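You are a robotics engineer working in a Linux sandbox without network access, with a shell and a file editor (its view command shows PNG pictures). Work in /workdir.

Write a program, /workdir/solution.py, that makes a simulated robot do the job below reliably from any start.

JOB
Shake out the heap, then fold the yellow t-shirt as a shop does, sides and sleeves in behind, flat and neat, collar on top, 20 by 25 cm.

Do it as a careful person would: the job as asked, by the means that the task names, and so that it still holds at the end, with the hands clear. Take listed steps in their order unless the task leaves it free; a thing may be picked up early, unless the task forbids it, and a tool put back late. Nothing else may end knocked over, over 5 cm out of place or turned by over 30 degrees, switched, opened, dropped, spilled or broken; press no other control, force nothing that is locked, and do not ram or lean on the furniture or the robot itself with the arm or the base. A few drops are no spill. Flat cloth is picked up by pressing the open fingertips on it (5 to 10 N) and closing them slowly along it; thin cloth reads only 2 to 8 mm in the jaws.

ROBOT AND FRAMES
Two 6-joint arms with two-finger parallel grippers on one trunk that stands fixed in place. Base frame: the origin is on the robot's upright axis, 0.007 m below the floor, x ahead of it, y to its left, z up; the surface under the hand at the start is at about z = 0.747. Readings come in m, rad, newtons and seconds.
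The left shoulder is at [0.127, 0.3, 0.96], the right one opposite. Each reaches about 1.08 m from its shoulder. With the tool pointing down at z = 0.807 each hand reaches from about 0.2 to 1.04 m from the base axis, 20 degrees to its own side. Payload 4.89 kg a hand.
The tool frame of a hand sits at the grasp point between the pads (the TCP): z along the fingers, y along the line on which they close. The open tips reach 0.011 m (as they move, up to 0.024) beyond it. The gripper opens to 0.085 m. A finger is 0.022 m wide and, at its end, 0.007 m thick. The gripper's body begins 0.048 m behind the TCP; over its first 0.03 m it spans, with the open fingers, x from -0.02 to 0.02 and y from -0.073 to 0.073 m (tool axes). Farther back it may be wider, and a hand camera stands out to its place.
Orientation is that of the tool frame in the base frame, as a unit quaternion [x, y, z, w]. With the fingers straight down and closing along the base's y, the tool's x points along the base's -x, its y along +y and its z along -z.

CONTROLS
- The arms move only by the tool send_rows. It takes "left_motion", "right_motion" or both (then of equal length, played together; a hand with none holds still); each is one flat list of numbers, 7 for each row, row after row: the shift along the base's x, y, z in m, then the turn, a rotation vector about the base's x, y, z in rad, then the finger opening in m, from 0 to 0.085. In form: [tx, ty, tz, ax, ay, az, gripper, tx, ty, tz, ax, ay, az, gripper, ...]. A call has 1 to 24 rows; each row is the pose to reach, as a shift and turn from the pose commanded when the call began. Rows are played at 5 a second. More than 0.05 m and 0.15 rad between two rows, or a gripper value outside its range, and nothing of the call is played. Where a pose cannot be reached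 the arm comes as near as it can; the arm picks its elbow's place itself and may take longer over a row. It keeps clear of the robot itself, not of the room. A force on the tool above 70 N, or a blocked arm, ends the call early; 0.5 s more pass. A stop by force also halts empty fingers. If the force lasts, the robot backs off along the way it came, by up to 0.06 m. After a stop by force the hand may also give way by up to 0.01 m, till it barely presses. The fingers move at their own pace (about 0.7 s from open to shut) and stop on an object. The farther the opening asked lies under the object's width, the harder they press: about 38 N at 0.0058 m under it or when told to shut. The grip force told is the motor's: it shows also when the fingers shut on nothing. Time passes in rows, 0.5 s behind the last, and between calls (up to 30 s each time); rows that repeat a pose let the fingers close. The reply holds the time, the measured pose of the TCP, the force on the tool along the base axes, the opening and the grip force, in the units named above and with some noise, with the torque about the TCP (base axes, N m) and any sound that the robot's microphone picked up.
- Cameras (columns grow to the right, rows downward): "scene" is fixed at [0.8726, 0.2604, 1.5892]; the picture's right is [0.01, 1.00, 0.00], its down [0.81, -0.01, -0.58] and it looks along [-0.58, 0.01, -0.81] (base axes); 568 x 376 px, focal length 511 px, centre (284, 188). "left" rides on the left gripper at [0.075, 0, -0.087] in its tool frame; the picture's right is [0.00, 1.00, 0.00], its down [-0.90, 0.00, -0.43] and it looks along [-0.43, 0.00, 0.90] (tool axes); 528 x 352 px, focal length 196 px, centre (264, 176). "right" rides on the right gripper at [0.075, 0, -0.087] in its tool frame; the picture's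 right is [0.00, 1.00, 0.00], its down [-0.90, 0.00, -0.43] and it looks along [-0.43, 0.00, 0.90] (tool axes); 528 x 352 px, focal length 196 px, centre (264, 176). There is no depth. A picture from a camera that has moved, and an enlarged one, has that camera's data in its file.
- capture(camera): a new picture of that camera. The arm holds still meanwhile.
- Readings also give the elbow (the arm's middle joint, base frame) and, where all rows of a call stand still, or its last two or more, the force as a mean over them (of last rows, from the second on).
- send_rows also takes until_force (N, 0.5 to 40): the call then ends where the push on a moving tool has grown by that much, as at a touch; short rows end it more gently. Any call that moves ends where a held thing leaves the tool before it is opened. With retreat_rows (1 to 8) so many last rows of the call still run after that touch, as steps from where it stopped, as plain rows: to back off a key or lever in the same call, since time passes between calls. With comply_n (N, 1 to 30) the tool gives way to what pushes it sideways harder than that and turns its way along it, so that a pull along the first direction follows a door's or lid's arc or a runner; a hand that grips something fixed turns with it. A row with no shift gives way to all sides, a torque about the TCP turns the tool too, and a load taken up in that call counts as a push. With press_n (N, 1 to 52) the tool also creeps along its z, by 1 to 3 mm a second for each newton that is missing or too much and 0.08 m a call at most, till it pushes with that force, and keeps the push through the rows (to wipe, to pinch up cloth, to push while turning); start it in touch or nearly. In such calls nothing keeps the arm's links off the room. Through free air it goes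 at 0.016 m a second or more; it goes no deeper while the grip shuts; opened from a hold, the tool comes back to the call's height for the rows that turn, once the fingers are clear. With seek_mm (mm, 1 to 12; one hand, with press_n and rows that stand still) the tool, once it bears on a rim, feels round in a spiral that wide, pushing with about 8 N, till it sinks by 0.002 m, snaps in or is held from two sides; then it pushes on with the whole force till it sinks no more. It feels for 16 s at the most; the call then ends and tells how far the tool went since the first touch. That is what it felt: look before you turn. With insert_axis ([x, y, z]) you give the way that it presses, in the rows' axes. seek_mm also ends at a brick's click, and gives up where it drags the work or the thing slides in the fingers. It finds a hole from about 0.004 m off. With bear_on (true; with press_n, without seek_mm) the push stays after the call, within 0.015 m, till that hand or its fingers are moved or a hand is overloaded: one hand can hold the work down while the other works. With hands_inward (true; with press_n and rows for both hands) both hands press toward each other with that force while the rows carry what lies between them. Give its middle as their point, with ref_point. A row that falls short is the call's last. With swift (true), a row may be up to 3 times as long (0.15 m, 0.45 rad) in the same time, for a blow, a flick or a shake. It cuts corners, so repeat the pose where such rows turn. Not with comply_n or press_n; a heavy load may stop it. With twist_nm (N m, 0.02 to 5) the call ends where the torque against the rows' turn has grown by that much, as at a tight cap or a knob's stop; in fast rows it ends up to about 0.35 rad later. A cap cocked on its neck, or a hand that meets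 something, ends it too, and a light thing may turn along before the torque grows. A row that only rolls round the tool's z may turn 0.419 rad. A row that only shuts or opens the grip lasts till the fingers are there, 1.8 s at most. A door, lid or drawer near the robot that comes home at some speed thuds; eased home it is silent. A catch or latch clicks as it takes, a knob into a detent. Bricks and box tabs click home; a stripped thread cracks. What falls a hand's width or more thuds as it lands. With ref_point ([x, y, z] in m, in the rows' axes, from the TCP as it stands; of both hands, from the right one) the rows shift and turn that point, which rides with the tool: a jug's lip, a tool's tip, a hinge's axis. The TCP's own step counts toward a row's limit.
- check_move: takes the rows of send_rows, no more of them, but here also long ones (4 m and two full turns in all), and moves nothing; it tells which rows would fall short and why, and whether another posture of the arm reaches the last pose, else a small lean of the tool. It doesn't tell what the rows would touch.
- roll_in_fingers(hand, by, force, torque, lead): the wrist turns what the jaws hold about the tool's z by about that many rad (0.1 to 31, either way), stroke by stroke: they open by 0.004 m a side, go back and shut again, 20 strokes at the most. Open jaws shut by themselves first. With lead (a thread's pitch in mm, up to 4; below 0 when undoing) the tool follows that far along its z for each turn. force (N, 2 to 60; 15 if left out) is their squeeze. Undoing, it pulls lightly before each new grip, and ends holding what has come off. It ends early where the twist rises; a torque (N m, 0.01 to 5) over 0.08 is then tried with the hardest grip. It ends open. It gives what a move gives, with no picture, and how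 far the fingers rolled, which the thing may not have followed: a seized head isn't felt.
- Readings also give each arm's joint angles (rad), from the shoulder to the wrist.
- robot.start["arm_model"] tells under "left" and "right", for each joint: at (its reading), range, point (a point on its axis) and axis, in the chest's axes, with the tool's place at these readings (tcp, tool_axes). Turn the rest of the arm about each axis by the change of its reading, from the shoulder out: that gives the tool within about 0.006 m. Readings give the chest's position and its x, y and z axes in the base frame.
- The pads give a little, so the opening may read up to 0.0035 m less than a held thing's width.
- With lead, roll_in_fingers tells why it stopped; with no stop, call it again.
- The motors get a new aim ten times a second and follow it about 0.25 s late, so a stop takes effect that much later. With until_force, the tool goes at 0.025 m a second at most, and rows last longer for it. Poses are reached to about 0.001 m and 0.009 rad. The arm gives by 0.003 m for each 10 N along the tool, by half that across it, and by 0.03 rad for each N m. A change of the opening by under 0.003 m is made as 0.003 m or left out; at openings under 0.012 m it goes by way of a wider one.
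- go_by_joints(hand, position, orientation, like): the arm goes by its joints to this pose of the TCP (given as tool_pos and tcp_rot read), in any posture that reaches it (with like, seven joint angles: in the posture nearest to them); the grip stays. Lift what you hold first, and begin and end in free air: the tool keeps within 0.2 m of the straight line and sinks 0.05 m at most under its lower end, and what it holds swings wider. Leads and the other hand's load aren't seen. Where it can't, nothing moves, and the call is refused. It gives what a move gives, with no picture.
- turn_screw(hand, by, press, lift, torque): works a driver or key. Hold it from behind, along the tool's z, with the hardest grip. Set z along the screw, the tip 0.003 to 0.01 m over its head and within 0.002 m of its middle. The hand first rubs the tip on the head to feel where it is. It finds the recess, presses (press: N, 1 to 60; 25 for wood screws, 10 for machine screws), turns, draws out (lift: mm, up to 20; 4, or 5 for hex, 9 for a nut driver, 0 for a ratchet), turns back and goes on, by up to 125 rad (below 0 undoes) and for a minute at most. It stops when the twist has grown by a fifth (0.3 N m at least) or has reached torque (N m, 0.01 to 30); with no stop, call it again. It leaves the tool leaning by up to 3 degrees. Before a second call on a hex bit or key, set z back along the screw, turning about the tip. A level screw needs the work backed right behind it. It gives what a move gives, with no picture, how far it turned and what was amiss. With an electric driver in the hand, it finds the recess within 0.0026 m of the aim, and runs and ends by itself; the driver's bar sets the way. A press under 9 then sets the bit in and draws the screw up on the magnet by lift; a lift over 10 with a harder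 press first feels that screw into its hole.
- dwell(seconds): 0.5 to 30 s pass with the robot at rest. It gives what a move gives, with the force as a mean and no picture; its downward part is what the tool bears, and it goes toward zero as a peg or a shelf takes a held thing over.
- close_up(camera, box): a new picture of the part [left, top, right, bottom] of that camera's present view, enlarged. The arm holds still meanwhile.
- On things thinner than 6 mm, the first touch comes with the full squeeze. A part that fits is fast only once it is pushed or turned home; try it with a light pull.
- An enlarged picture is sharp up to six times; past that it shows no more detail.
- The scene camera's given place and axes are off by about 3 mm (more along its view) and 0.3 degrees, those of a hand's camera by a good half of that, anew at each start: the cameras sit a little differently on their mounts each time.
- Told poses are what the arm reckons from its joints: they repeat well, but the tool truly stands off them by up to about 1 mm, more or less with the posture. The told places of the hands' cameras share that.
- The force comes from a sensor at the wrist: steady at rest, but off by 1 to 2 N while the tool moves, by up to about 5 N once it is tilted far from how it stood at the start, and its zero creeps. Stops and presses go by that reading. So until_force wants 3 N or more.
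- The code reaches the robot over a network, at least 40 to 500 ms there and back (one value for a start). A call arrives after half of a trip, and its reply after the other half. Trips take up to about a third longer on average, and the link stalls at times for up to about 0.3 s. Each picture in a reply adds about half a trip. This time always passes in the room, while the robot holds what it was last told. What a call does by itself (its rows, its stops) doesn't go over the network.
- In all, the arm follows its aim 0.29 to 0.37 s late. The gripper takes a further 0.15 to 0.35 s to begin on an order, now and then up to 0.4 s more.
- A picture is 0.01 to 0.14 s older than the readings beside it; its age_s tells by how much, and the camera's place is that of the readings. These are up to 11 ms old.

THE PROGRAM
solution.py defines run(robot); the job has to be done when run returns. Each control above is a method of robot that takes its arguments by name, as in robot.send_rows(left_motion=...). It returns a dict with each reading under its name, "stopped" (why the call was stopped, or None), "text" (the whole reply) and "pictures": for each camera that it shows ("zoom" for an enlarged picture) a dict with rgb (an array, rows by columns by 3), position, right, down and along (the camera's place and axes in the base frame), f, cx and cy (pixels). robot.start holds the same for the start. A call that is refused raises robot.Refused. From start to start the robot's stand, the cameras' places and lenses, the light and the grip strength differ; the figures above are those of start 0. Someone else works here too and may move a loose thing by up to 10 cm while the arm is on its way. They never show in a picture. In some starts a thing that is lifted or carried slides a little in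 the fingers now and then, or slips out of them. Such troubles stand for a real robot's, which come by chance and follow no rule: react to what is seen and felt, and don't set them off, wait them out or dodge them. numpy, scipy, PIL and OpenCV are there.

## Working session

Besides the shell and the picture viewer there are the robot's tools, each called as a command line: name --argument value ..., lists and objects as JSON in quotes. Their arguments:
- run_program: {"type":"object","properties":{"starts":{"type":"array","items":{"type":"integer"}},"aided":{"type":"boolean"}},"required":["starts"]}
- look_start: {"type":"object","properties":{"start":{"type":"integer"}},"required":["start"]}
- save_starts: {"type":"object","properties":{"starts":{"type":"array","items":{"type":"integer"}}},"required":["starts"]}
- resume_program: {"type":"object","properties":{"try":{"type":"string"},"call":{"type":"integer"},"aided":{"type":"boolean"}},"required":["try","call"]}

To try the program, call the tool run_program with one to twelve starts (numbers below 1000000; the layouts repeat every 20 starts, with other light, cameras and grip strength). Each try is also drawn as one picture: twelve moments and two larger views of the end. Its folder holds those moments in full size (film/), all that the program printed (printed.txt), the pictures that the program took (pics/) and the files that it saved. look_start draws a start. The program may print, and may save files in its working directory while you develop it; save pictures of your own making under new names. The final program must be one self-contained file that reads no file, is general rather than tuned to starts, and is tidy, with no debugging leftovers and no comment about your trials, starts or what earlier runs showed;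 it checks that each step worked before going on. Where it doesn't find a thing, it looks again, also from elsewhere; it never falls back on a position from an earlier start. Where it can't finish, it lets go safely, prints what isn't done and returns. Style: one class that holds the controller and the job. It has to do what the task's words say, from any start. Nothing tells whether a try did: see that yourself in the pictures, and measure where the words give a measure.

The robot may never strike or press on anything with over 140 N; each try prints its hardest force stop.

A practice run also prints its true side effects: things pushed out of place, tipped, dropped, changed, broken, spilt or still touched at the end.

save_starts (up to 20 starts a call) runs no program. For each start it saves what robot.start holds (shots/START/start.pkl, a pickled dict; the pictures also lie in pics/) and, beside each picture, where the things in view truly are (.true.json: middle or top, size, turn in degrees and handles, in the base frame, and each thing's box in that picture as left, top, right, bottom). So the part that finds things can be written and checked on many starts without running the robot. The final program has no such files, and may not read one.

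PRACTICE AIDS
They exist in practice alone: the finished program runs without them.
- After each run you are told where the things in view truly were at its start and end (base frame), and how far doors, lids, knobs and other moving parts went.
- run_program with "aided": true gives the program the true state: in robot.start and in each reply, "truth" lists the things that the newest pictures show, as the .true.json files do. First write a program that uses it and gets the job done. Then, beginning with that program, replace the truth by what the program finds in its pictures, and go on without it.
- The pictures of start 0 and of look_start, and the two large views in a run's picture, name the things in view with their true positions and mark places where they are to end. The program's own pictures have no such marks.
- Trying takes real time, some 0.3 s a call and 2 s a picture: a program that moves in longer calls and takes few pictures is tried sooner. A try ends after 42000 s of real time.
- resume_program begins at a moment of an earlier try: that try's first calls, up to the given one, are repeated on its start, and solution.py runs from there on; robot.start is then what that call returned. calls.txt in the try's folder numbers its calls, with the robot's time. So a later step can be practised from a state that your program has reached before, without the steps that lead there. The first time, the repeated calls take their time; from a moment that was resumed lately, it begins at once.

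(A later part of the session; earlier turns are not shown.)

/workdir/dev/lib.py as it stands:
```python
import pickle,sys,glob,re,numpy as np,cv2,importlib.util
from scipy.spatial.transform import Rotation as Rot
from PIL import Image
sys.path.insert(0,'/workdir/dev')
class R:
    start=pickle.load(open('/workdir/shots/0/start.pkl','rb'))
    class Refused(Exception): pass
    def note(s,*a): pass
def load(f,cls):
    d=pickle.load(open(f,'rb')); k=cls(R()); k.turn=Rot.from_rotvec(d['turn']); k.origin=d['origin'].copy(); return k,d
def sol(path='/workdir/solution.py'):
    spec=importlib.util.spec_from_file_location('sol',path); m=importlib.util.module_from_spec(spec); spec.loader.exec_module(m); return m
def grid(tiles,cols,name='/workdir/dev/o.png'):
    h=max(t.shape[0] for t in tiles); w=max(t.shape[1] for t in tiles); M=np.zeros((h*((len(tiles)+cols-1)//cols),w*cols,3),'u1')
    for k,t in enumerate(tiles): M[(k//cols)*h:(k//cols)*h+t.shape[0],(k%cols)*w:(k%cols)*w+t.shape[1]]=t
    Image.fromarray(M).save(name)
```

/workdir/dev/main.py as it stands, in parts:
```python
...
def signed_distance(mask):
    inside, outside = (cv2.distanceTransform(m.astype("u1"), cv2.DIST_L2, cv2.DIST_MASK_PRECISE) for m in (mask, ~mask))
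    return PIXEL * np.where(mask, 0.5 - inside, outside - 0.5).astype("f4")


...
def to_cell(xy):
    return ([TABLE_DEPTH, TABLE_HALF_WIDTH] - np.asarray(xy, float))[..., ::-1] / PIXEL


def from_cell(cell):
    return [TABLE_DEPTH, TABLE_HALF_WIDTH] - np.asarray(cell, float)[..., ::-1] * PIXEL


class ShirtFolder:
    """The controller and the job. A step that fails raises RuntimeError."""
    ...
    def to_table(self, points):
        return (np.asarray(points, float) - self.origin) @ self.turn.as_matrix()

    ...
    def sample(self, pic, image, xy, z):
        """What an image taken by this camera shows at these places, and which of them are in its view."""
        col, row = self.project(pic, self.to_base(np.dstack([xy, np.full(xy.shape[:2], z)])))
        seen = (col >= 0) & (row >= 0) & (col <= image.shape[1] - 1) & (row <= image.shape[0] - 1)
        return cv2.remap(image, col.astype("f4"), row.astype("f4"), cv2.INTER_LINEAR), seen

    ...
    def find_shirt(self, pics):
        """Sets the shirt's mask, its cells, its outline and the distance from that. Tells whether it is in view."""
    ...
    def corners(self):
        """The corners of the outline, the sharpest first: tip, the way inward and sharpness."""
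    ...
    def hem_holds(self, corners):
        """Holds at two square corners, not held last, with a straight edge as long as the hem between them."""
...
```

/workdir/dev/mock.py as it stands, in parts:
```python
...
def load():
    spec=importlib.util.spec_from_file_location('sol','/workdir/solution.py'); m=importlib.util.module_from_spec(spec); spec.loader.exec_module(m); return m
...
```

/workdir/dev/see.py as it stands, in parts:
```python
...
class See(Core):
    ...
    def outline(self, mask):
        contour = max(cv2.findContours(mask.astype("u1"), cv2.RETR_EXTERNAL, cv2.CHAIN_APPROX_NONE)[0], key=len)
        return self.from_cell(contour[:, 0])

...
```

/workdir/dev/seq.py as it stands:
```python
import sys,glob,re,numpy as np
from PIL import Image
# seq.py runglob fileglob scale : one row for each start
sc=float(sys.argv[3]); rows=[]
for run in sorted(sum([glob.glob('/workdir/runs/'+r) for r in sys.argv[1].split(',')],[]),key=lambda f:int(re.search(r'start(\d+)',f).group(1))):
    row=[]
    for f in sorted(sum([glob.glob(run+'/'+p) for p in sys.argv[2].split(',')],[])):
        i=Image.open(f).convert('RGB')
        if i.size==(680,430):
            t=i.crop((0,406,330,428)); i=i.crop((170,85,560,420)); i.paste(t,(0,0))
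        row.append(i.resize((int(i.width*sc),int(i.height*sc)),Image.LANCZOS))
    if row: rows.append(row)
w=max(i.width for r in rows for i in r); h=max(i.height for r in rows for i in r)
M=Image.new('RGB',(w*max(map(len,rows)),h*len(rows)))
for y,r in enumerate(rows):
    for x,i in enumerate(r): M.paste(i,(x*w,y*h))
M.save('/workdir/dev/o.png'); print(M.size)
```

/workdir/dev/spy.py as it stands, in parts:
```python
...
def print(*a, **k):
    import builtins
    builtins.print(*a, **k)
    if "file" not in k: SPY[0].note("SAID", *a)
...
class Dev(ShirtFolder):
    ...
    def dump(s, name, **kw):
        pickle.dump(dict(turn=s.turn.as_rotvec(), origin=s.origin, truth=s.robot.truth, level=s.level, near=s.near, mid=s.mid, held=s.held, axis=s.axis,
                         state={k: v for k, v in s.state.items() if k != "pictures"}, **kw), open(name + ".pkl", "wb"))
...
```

View /workdir/dev/o.png

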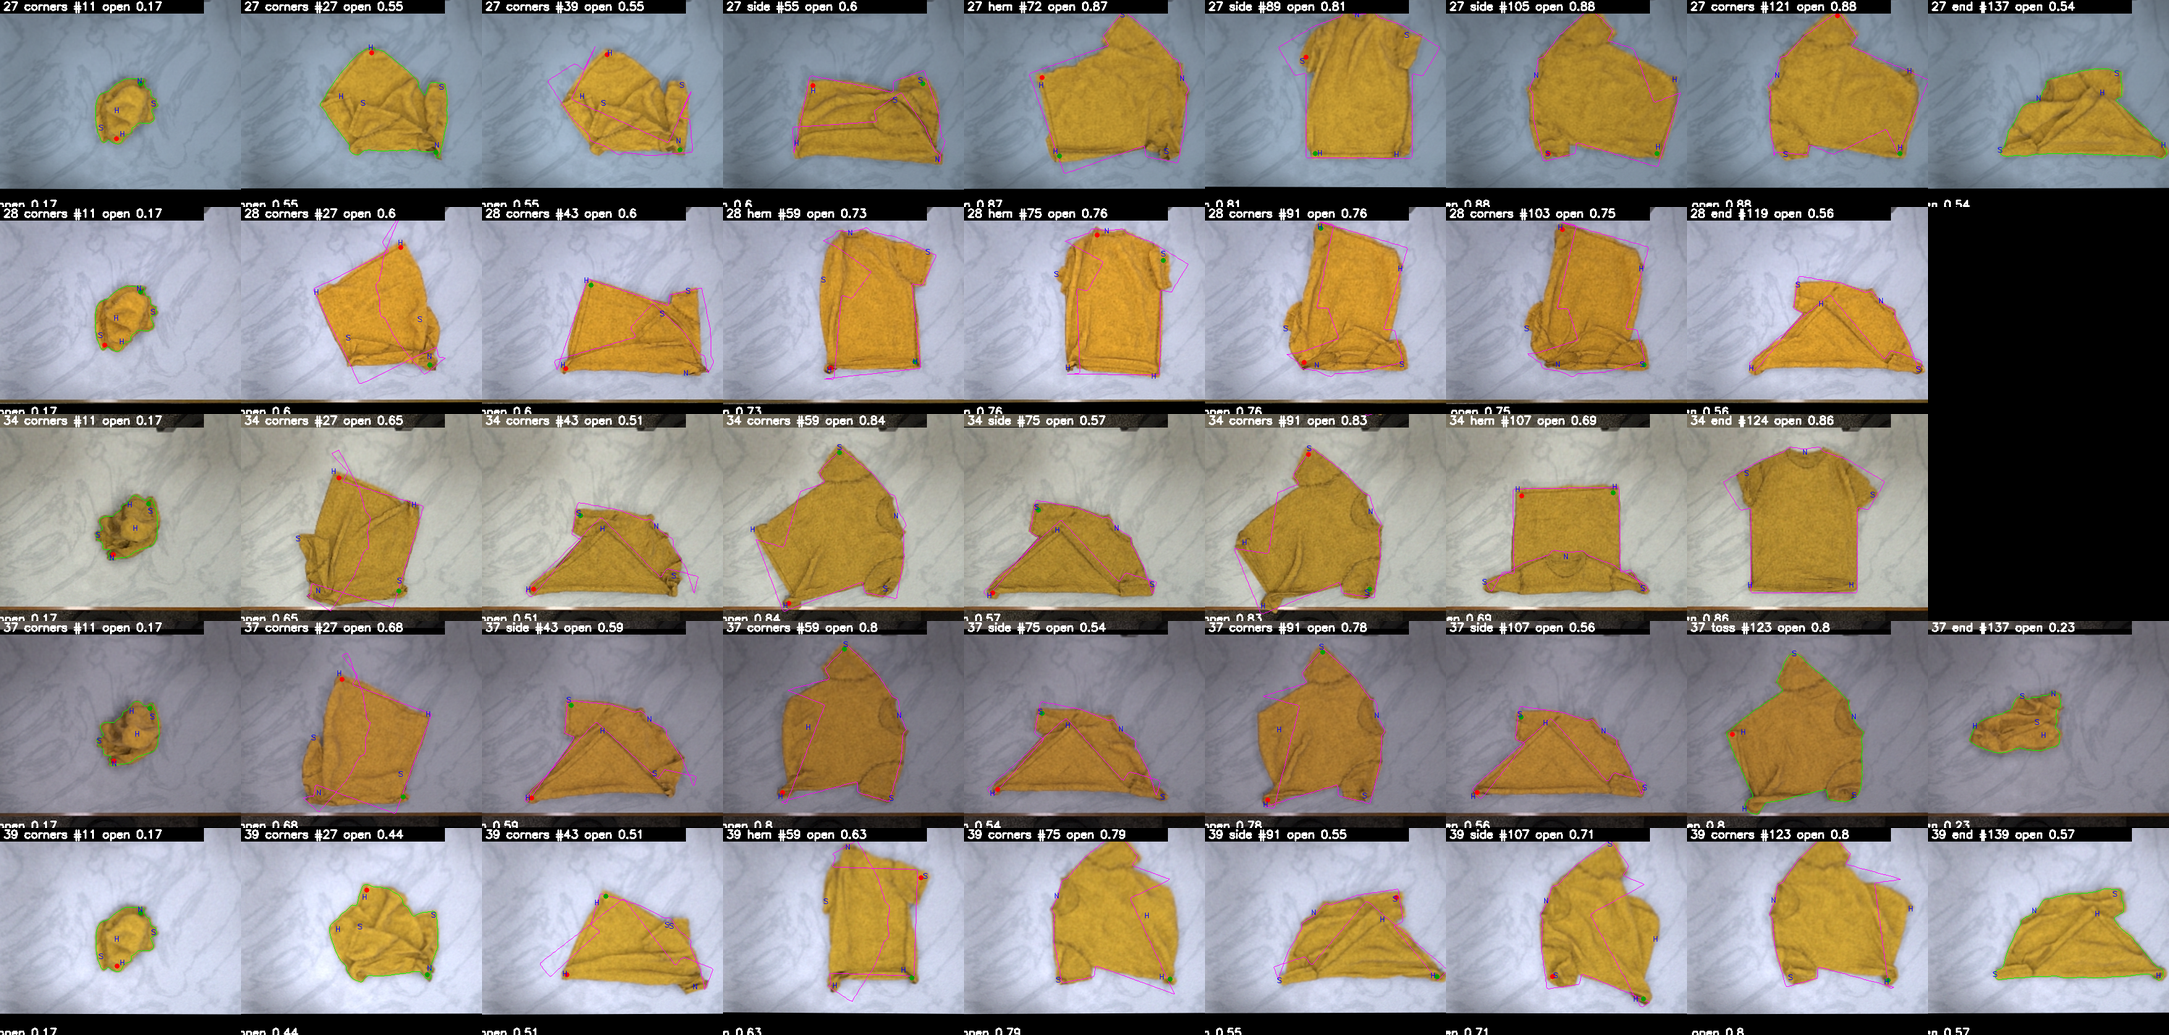

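```bash
cd /workdir && python3 dev/seq.py '011_start20,011_start22,011_start29,011_start31,011_start35,011_start36,011_start38' 'v*.png' 0.46
```

```text
(2327, 1078)
```

View /workdir/dev/o.png

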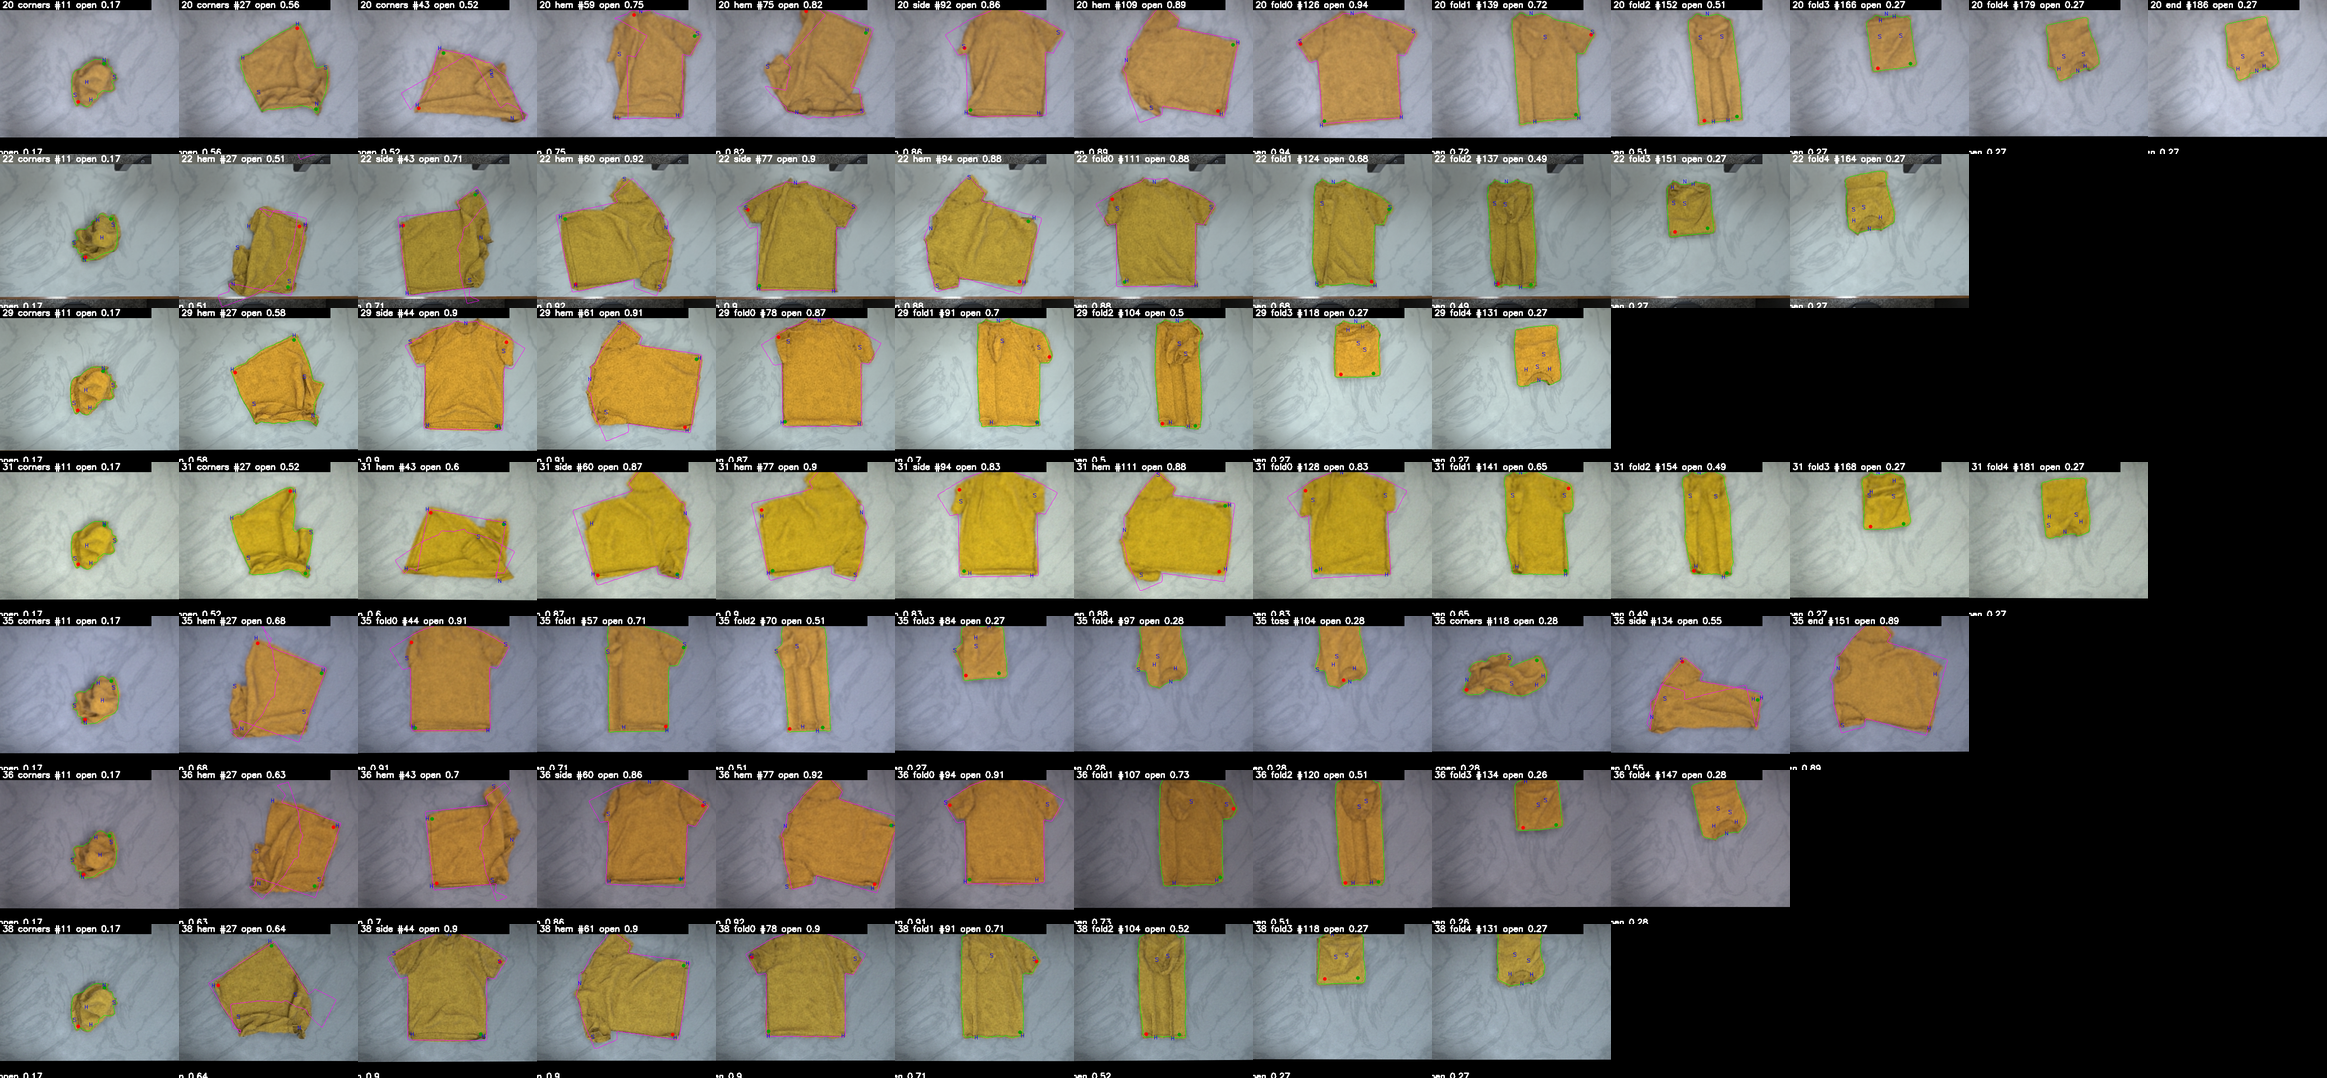

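```bash
cd /workdir && python3 dev/seq.py '011_start20,011_start22,011_start29,011_start31,011_start35,011_start36,011_start38' 'z*fold2.png,z*fold3.png,z*fold4.png,z*side4.png' 0.8
```

```text
(1816, 2100)
```

View /workdir/dev/o.png

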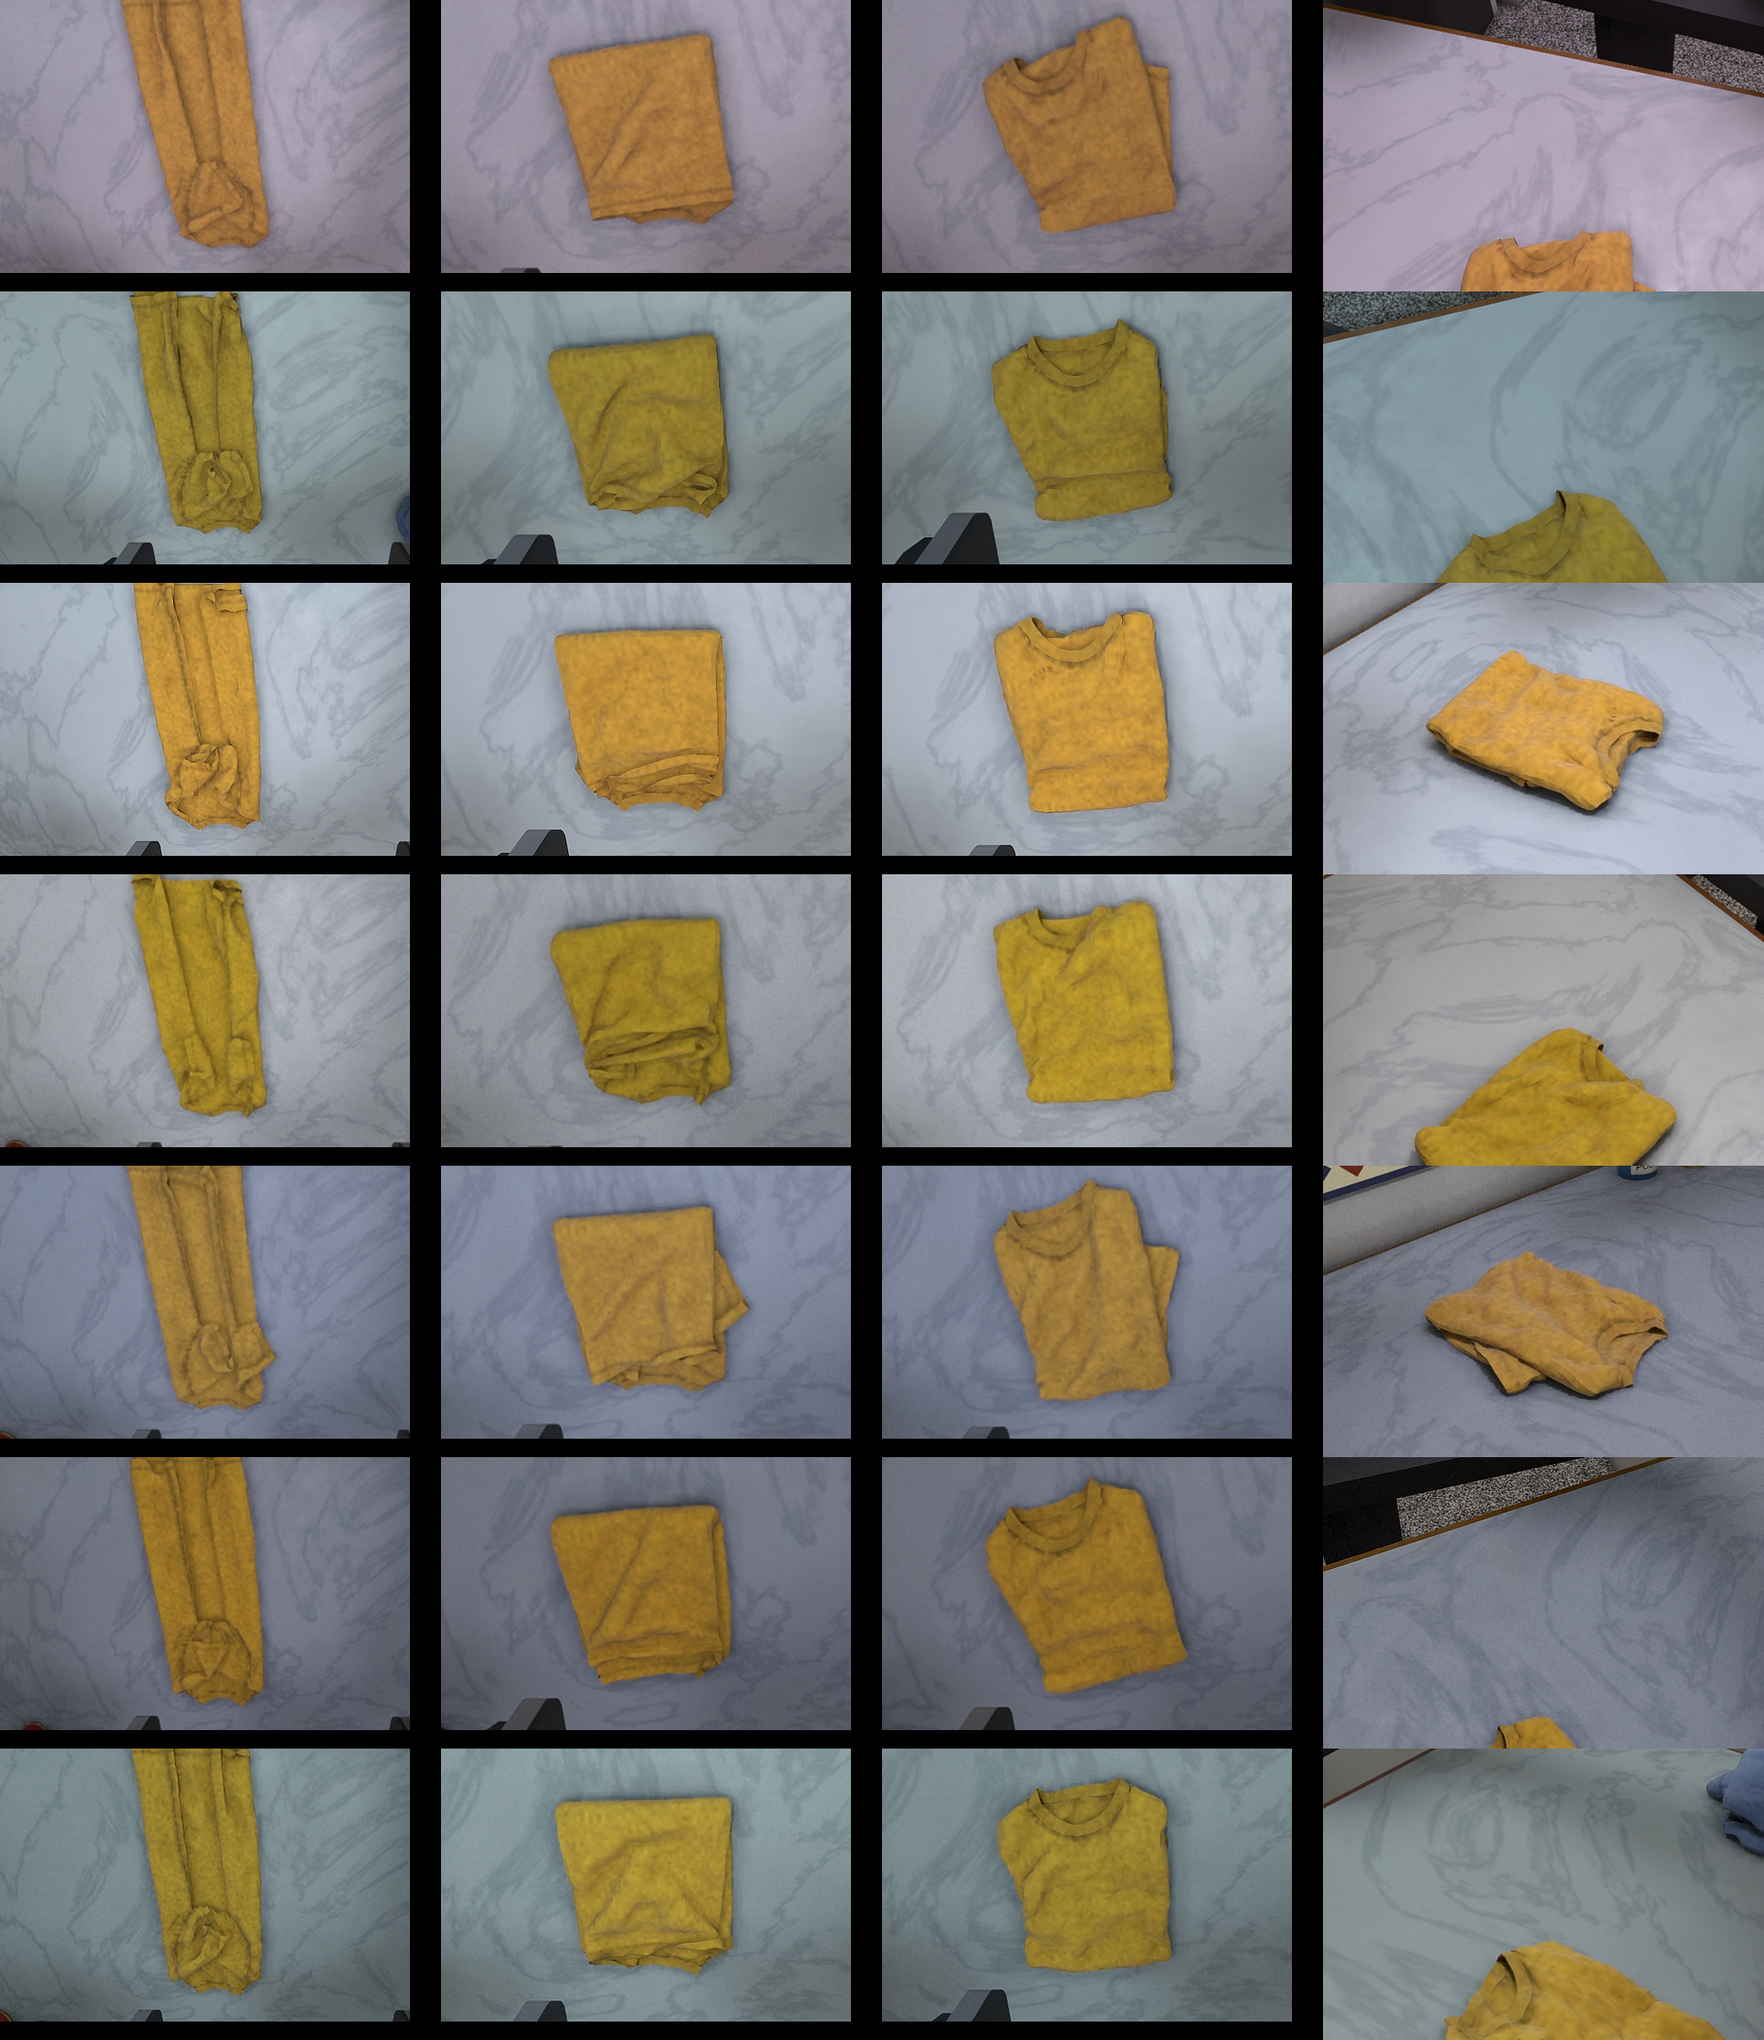

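```bash
cd /workdir && for r in 003 004 005 006 007 008 009 011; do echo $r $(ls runs/${r}_*/v*.pkl 2>/dev/null | wc -l) $(ls -d runs/${r}_* | wc -l); done; python3 - <<'EOF'
import pickle,glob
for r in ('006','007','008','009','011'):
    f=sorted(glob.glob(f'/workdir/runs/{r}_*/*.pkl'))
    if f: d=pickle.load(open(f[0],'rb')); print(f[0],list(d.keys()) if isinstance(d,dict) else type(d))
EOF
ls runs/009_start0 runs/008_start0; du -sh runs; df -h /workdir | tail -1
```

```text
003 0 1
004 0 12
005 60 12
006 0 1
007 0 1
008 71 12
009 82 12
011 118 12
/workdir/runs/008_start0/v008_corners.pkl ['pic', 'pics', 'holds', 'turn', 'origin', 'truth', 'poses', 'grip']
/workdir/runs/009_start0/v008_corners.pkl ['pic', 'pics', 'holds', 'turn', 'origin', 'truth', 'poses', 'grip']
/workdir/runs/011_start20/v011_corners.pkl ['turn', 'origin', 'truth', 'level', 'near', 'mid', 'held', 'axis', 'state', 'pics']
runs/008_start0:
calls.txt
film.png
log.txt
printed.txt
solution.py
v008_corners.pkl
v008_corners.png
v021_corners.pkl
v021_corners.png
v034_corners.pkl
v034_corners.png
v047_corners.pkl
v047_corners.png
v060_hem.pkl
v060_hem.png
v073_end.pkl
v073_end.png

runs/009_start0:
calls.txt
film
film.png
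log.txt
pics
printed.txt
s041_apex.png
s043_down.png
s055_apex.png
s057_down.png
s069_apex.png
s071_down.png
solution.py
v008_corners.pkl
v008_corners.png
v020_hem.pkl
v020_hem.png
v033_fold0.pkl
v033_fold0.png
v047_fold1.pkl
v047_fold1.png
v061_fold2.pkl
v061_fold2.png
v075_fold3.pkl
v075_fold3.png
z033_neck.pkl
z033_neck.png
z034_fold0.pkl
z034_fold0.png
z048_fold1.pkl
z048_fold1.png
z062_fold2.pkl
z062_fold2.png
z076_fold3.pkl
z076_fold3.png
z077_side3.pkl
z077_side3.png
1014M	runs
/dev/vda        252G  2.7G   79G   4% /
```

```bash
cd /workdir && cat > dev/bank.py <<'EOF'
"""Cache of labelled spreading states: mask, ortho picture, truth in the table's frame, where the hands let go."""
import os,re,json
from lib import *
m=sol(); out='/workdir/dev/bank.pkl'
B=pickle.load(open(out,'rb')) if os.path.exists(out) else {}
for f in sorted(glob.glob('/workdir/runs/0*/v*.pkl')):
    key=f[len('/workdir/runs/'):-4]
    if key in B or re.search(r'fold[1-4]',key) or key<'005': continue
    try: k,d=load(f,m.ShirtFolder)
    except Exception as e: print(key,e); continue
    pics=d.get('pics') or [d['pic']]
    if isinstance(pics,dict): pics=list(pics.values())
    if not d.get('truth') or not k.find_shirt(pics): continue
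    t=d['truth']; rgb=k.sample(pics[0],pics[0]['rgb'],m.from_cell(np.dstack(np.indices(m.MAP_SHAPE)[::-1])),0.003)[0]
    B[key]=dict(mask=np.packbits(k.mask),jpg=cv2.imencode('.jpg',rgb,[1,92])[1],pts=k.to_table(t['own_corners']+[t['neck']]),open=t['lies_open'],held=d.get('held'),near=d.get('near'),mid=d.get('mid'),turn=d['turn'],origin=d['origin'],state=d.get('state'))
pickle.dump(B,open(out,'wb')); print(len(B))
EOF
cat >> dev/lib.py <<'EOF'
def bank(m):
    B=pickle.load(open('/workdir/dev/bank.pkl','rb'))
    for key,b in sorted(B.items()):
        k=m.ShirtFolder(R()); k.turn=Rot.from_rotvec(b['turn']); k.origin=b['origin']
        k.mask=np.unpackbits(b['mask']).reshape(m.MAP_SHAPE)>0
        c=cv2.findContours(k.mask.astype('u1'),cv2.RETR_EXTERNAL,cv2.CHAIN_APPROX_NONE)[0]
        k.outline=m.from_cell(max(c,key=len)[:,0]); k.cloth=m.from_cell(np.argwhere(k.mask)[:,::-1]); k.field=m.signed_distance(k.mask)
        if b['held'] is not None: k.held=b['held']; k.near=b['near']; k.mid=b['mid']; k.state=b['state']
        elif b['open']>0.3:
            o=k.outline[k.outline[:,0]<k.outline[:,0].min()+0.05]; k.held=[o[np.argmax(s*o[:,1]-o[:,0])]+(0.012,-0.012*s) for s in (1,-1)]
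        b['rgb']=cv2.imdecode(b['jpg'],1)
        yield key,k,b
def tile(m,key,k,b,draw=None,sc=0.62,text=''):
    im=b['rgb'].copy(); P=lambda p:tuple(int(round(v)) for v in m.to_cell(p[:2]))
    for c,p in zip('HHSSN',b['pts']): cv2.putText(im,c,tuple(np.add(P(p),(-4,4))),0,0.45,(0,0,255),1)
    if draw: draw(im,P)
    c=np.clip(P((k.outline.min(0)+k.outline.max(0))/2),(180,170),(500,260)); im=im[c[1]-170:c[1]+170,c[0]-180:c[0]+180]
    im=cv2.resize(im,None,fx=sc,fy=sc,interpolation=cv2.INTER_AREA)
    cv2.putText(im,re.sub(r'^0+|_start|/v',' ',key)[:16]+' '+text,(0,12),0,0.42,(255,255,255),1,cv2.LINE_AA); return im
EOF
cd dev && time python3 bank.py && cat > t_all.py <<'EOF'
from lib import *
m=sol(); T=[]
for key,k,b in bank(m):
    if b['open']<0.3 or b['open']>0.86 or 'fold' in key: continue
    H=k.hem_holds(k.corners())
    def draw(im,P):
        for t,i,s in k.corners(): cv2.circle(im,P(t),3,(0,255,0),-1)
        for _,sp in H: cv2.line(im,P(sp[0][0]),P(sp[1][0]),(255,0,0),2)
    T.append(tile(m,key,k,b,draw,0.5))
print(len(T)); grid(T[:80],10); grid(T[80:160],10,'/workdir/dev/o2.png')
EOF
python3 t_all.py
```

```text
272
149
real	0m31.445s
user	0m26.766s
sys	0m4.274s
```

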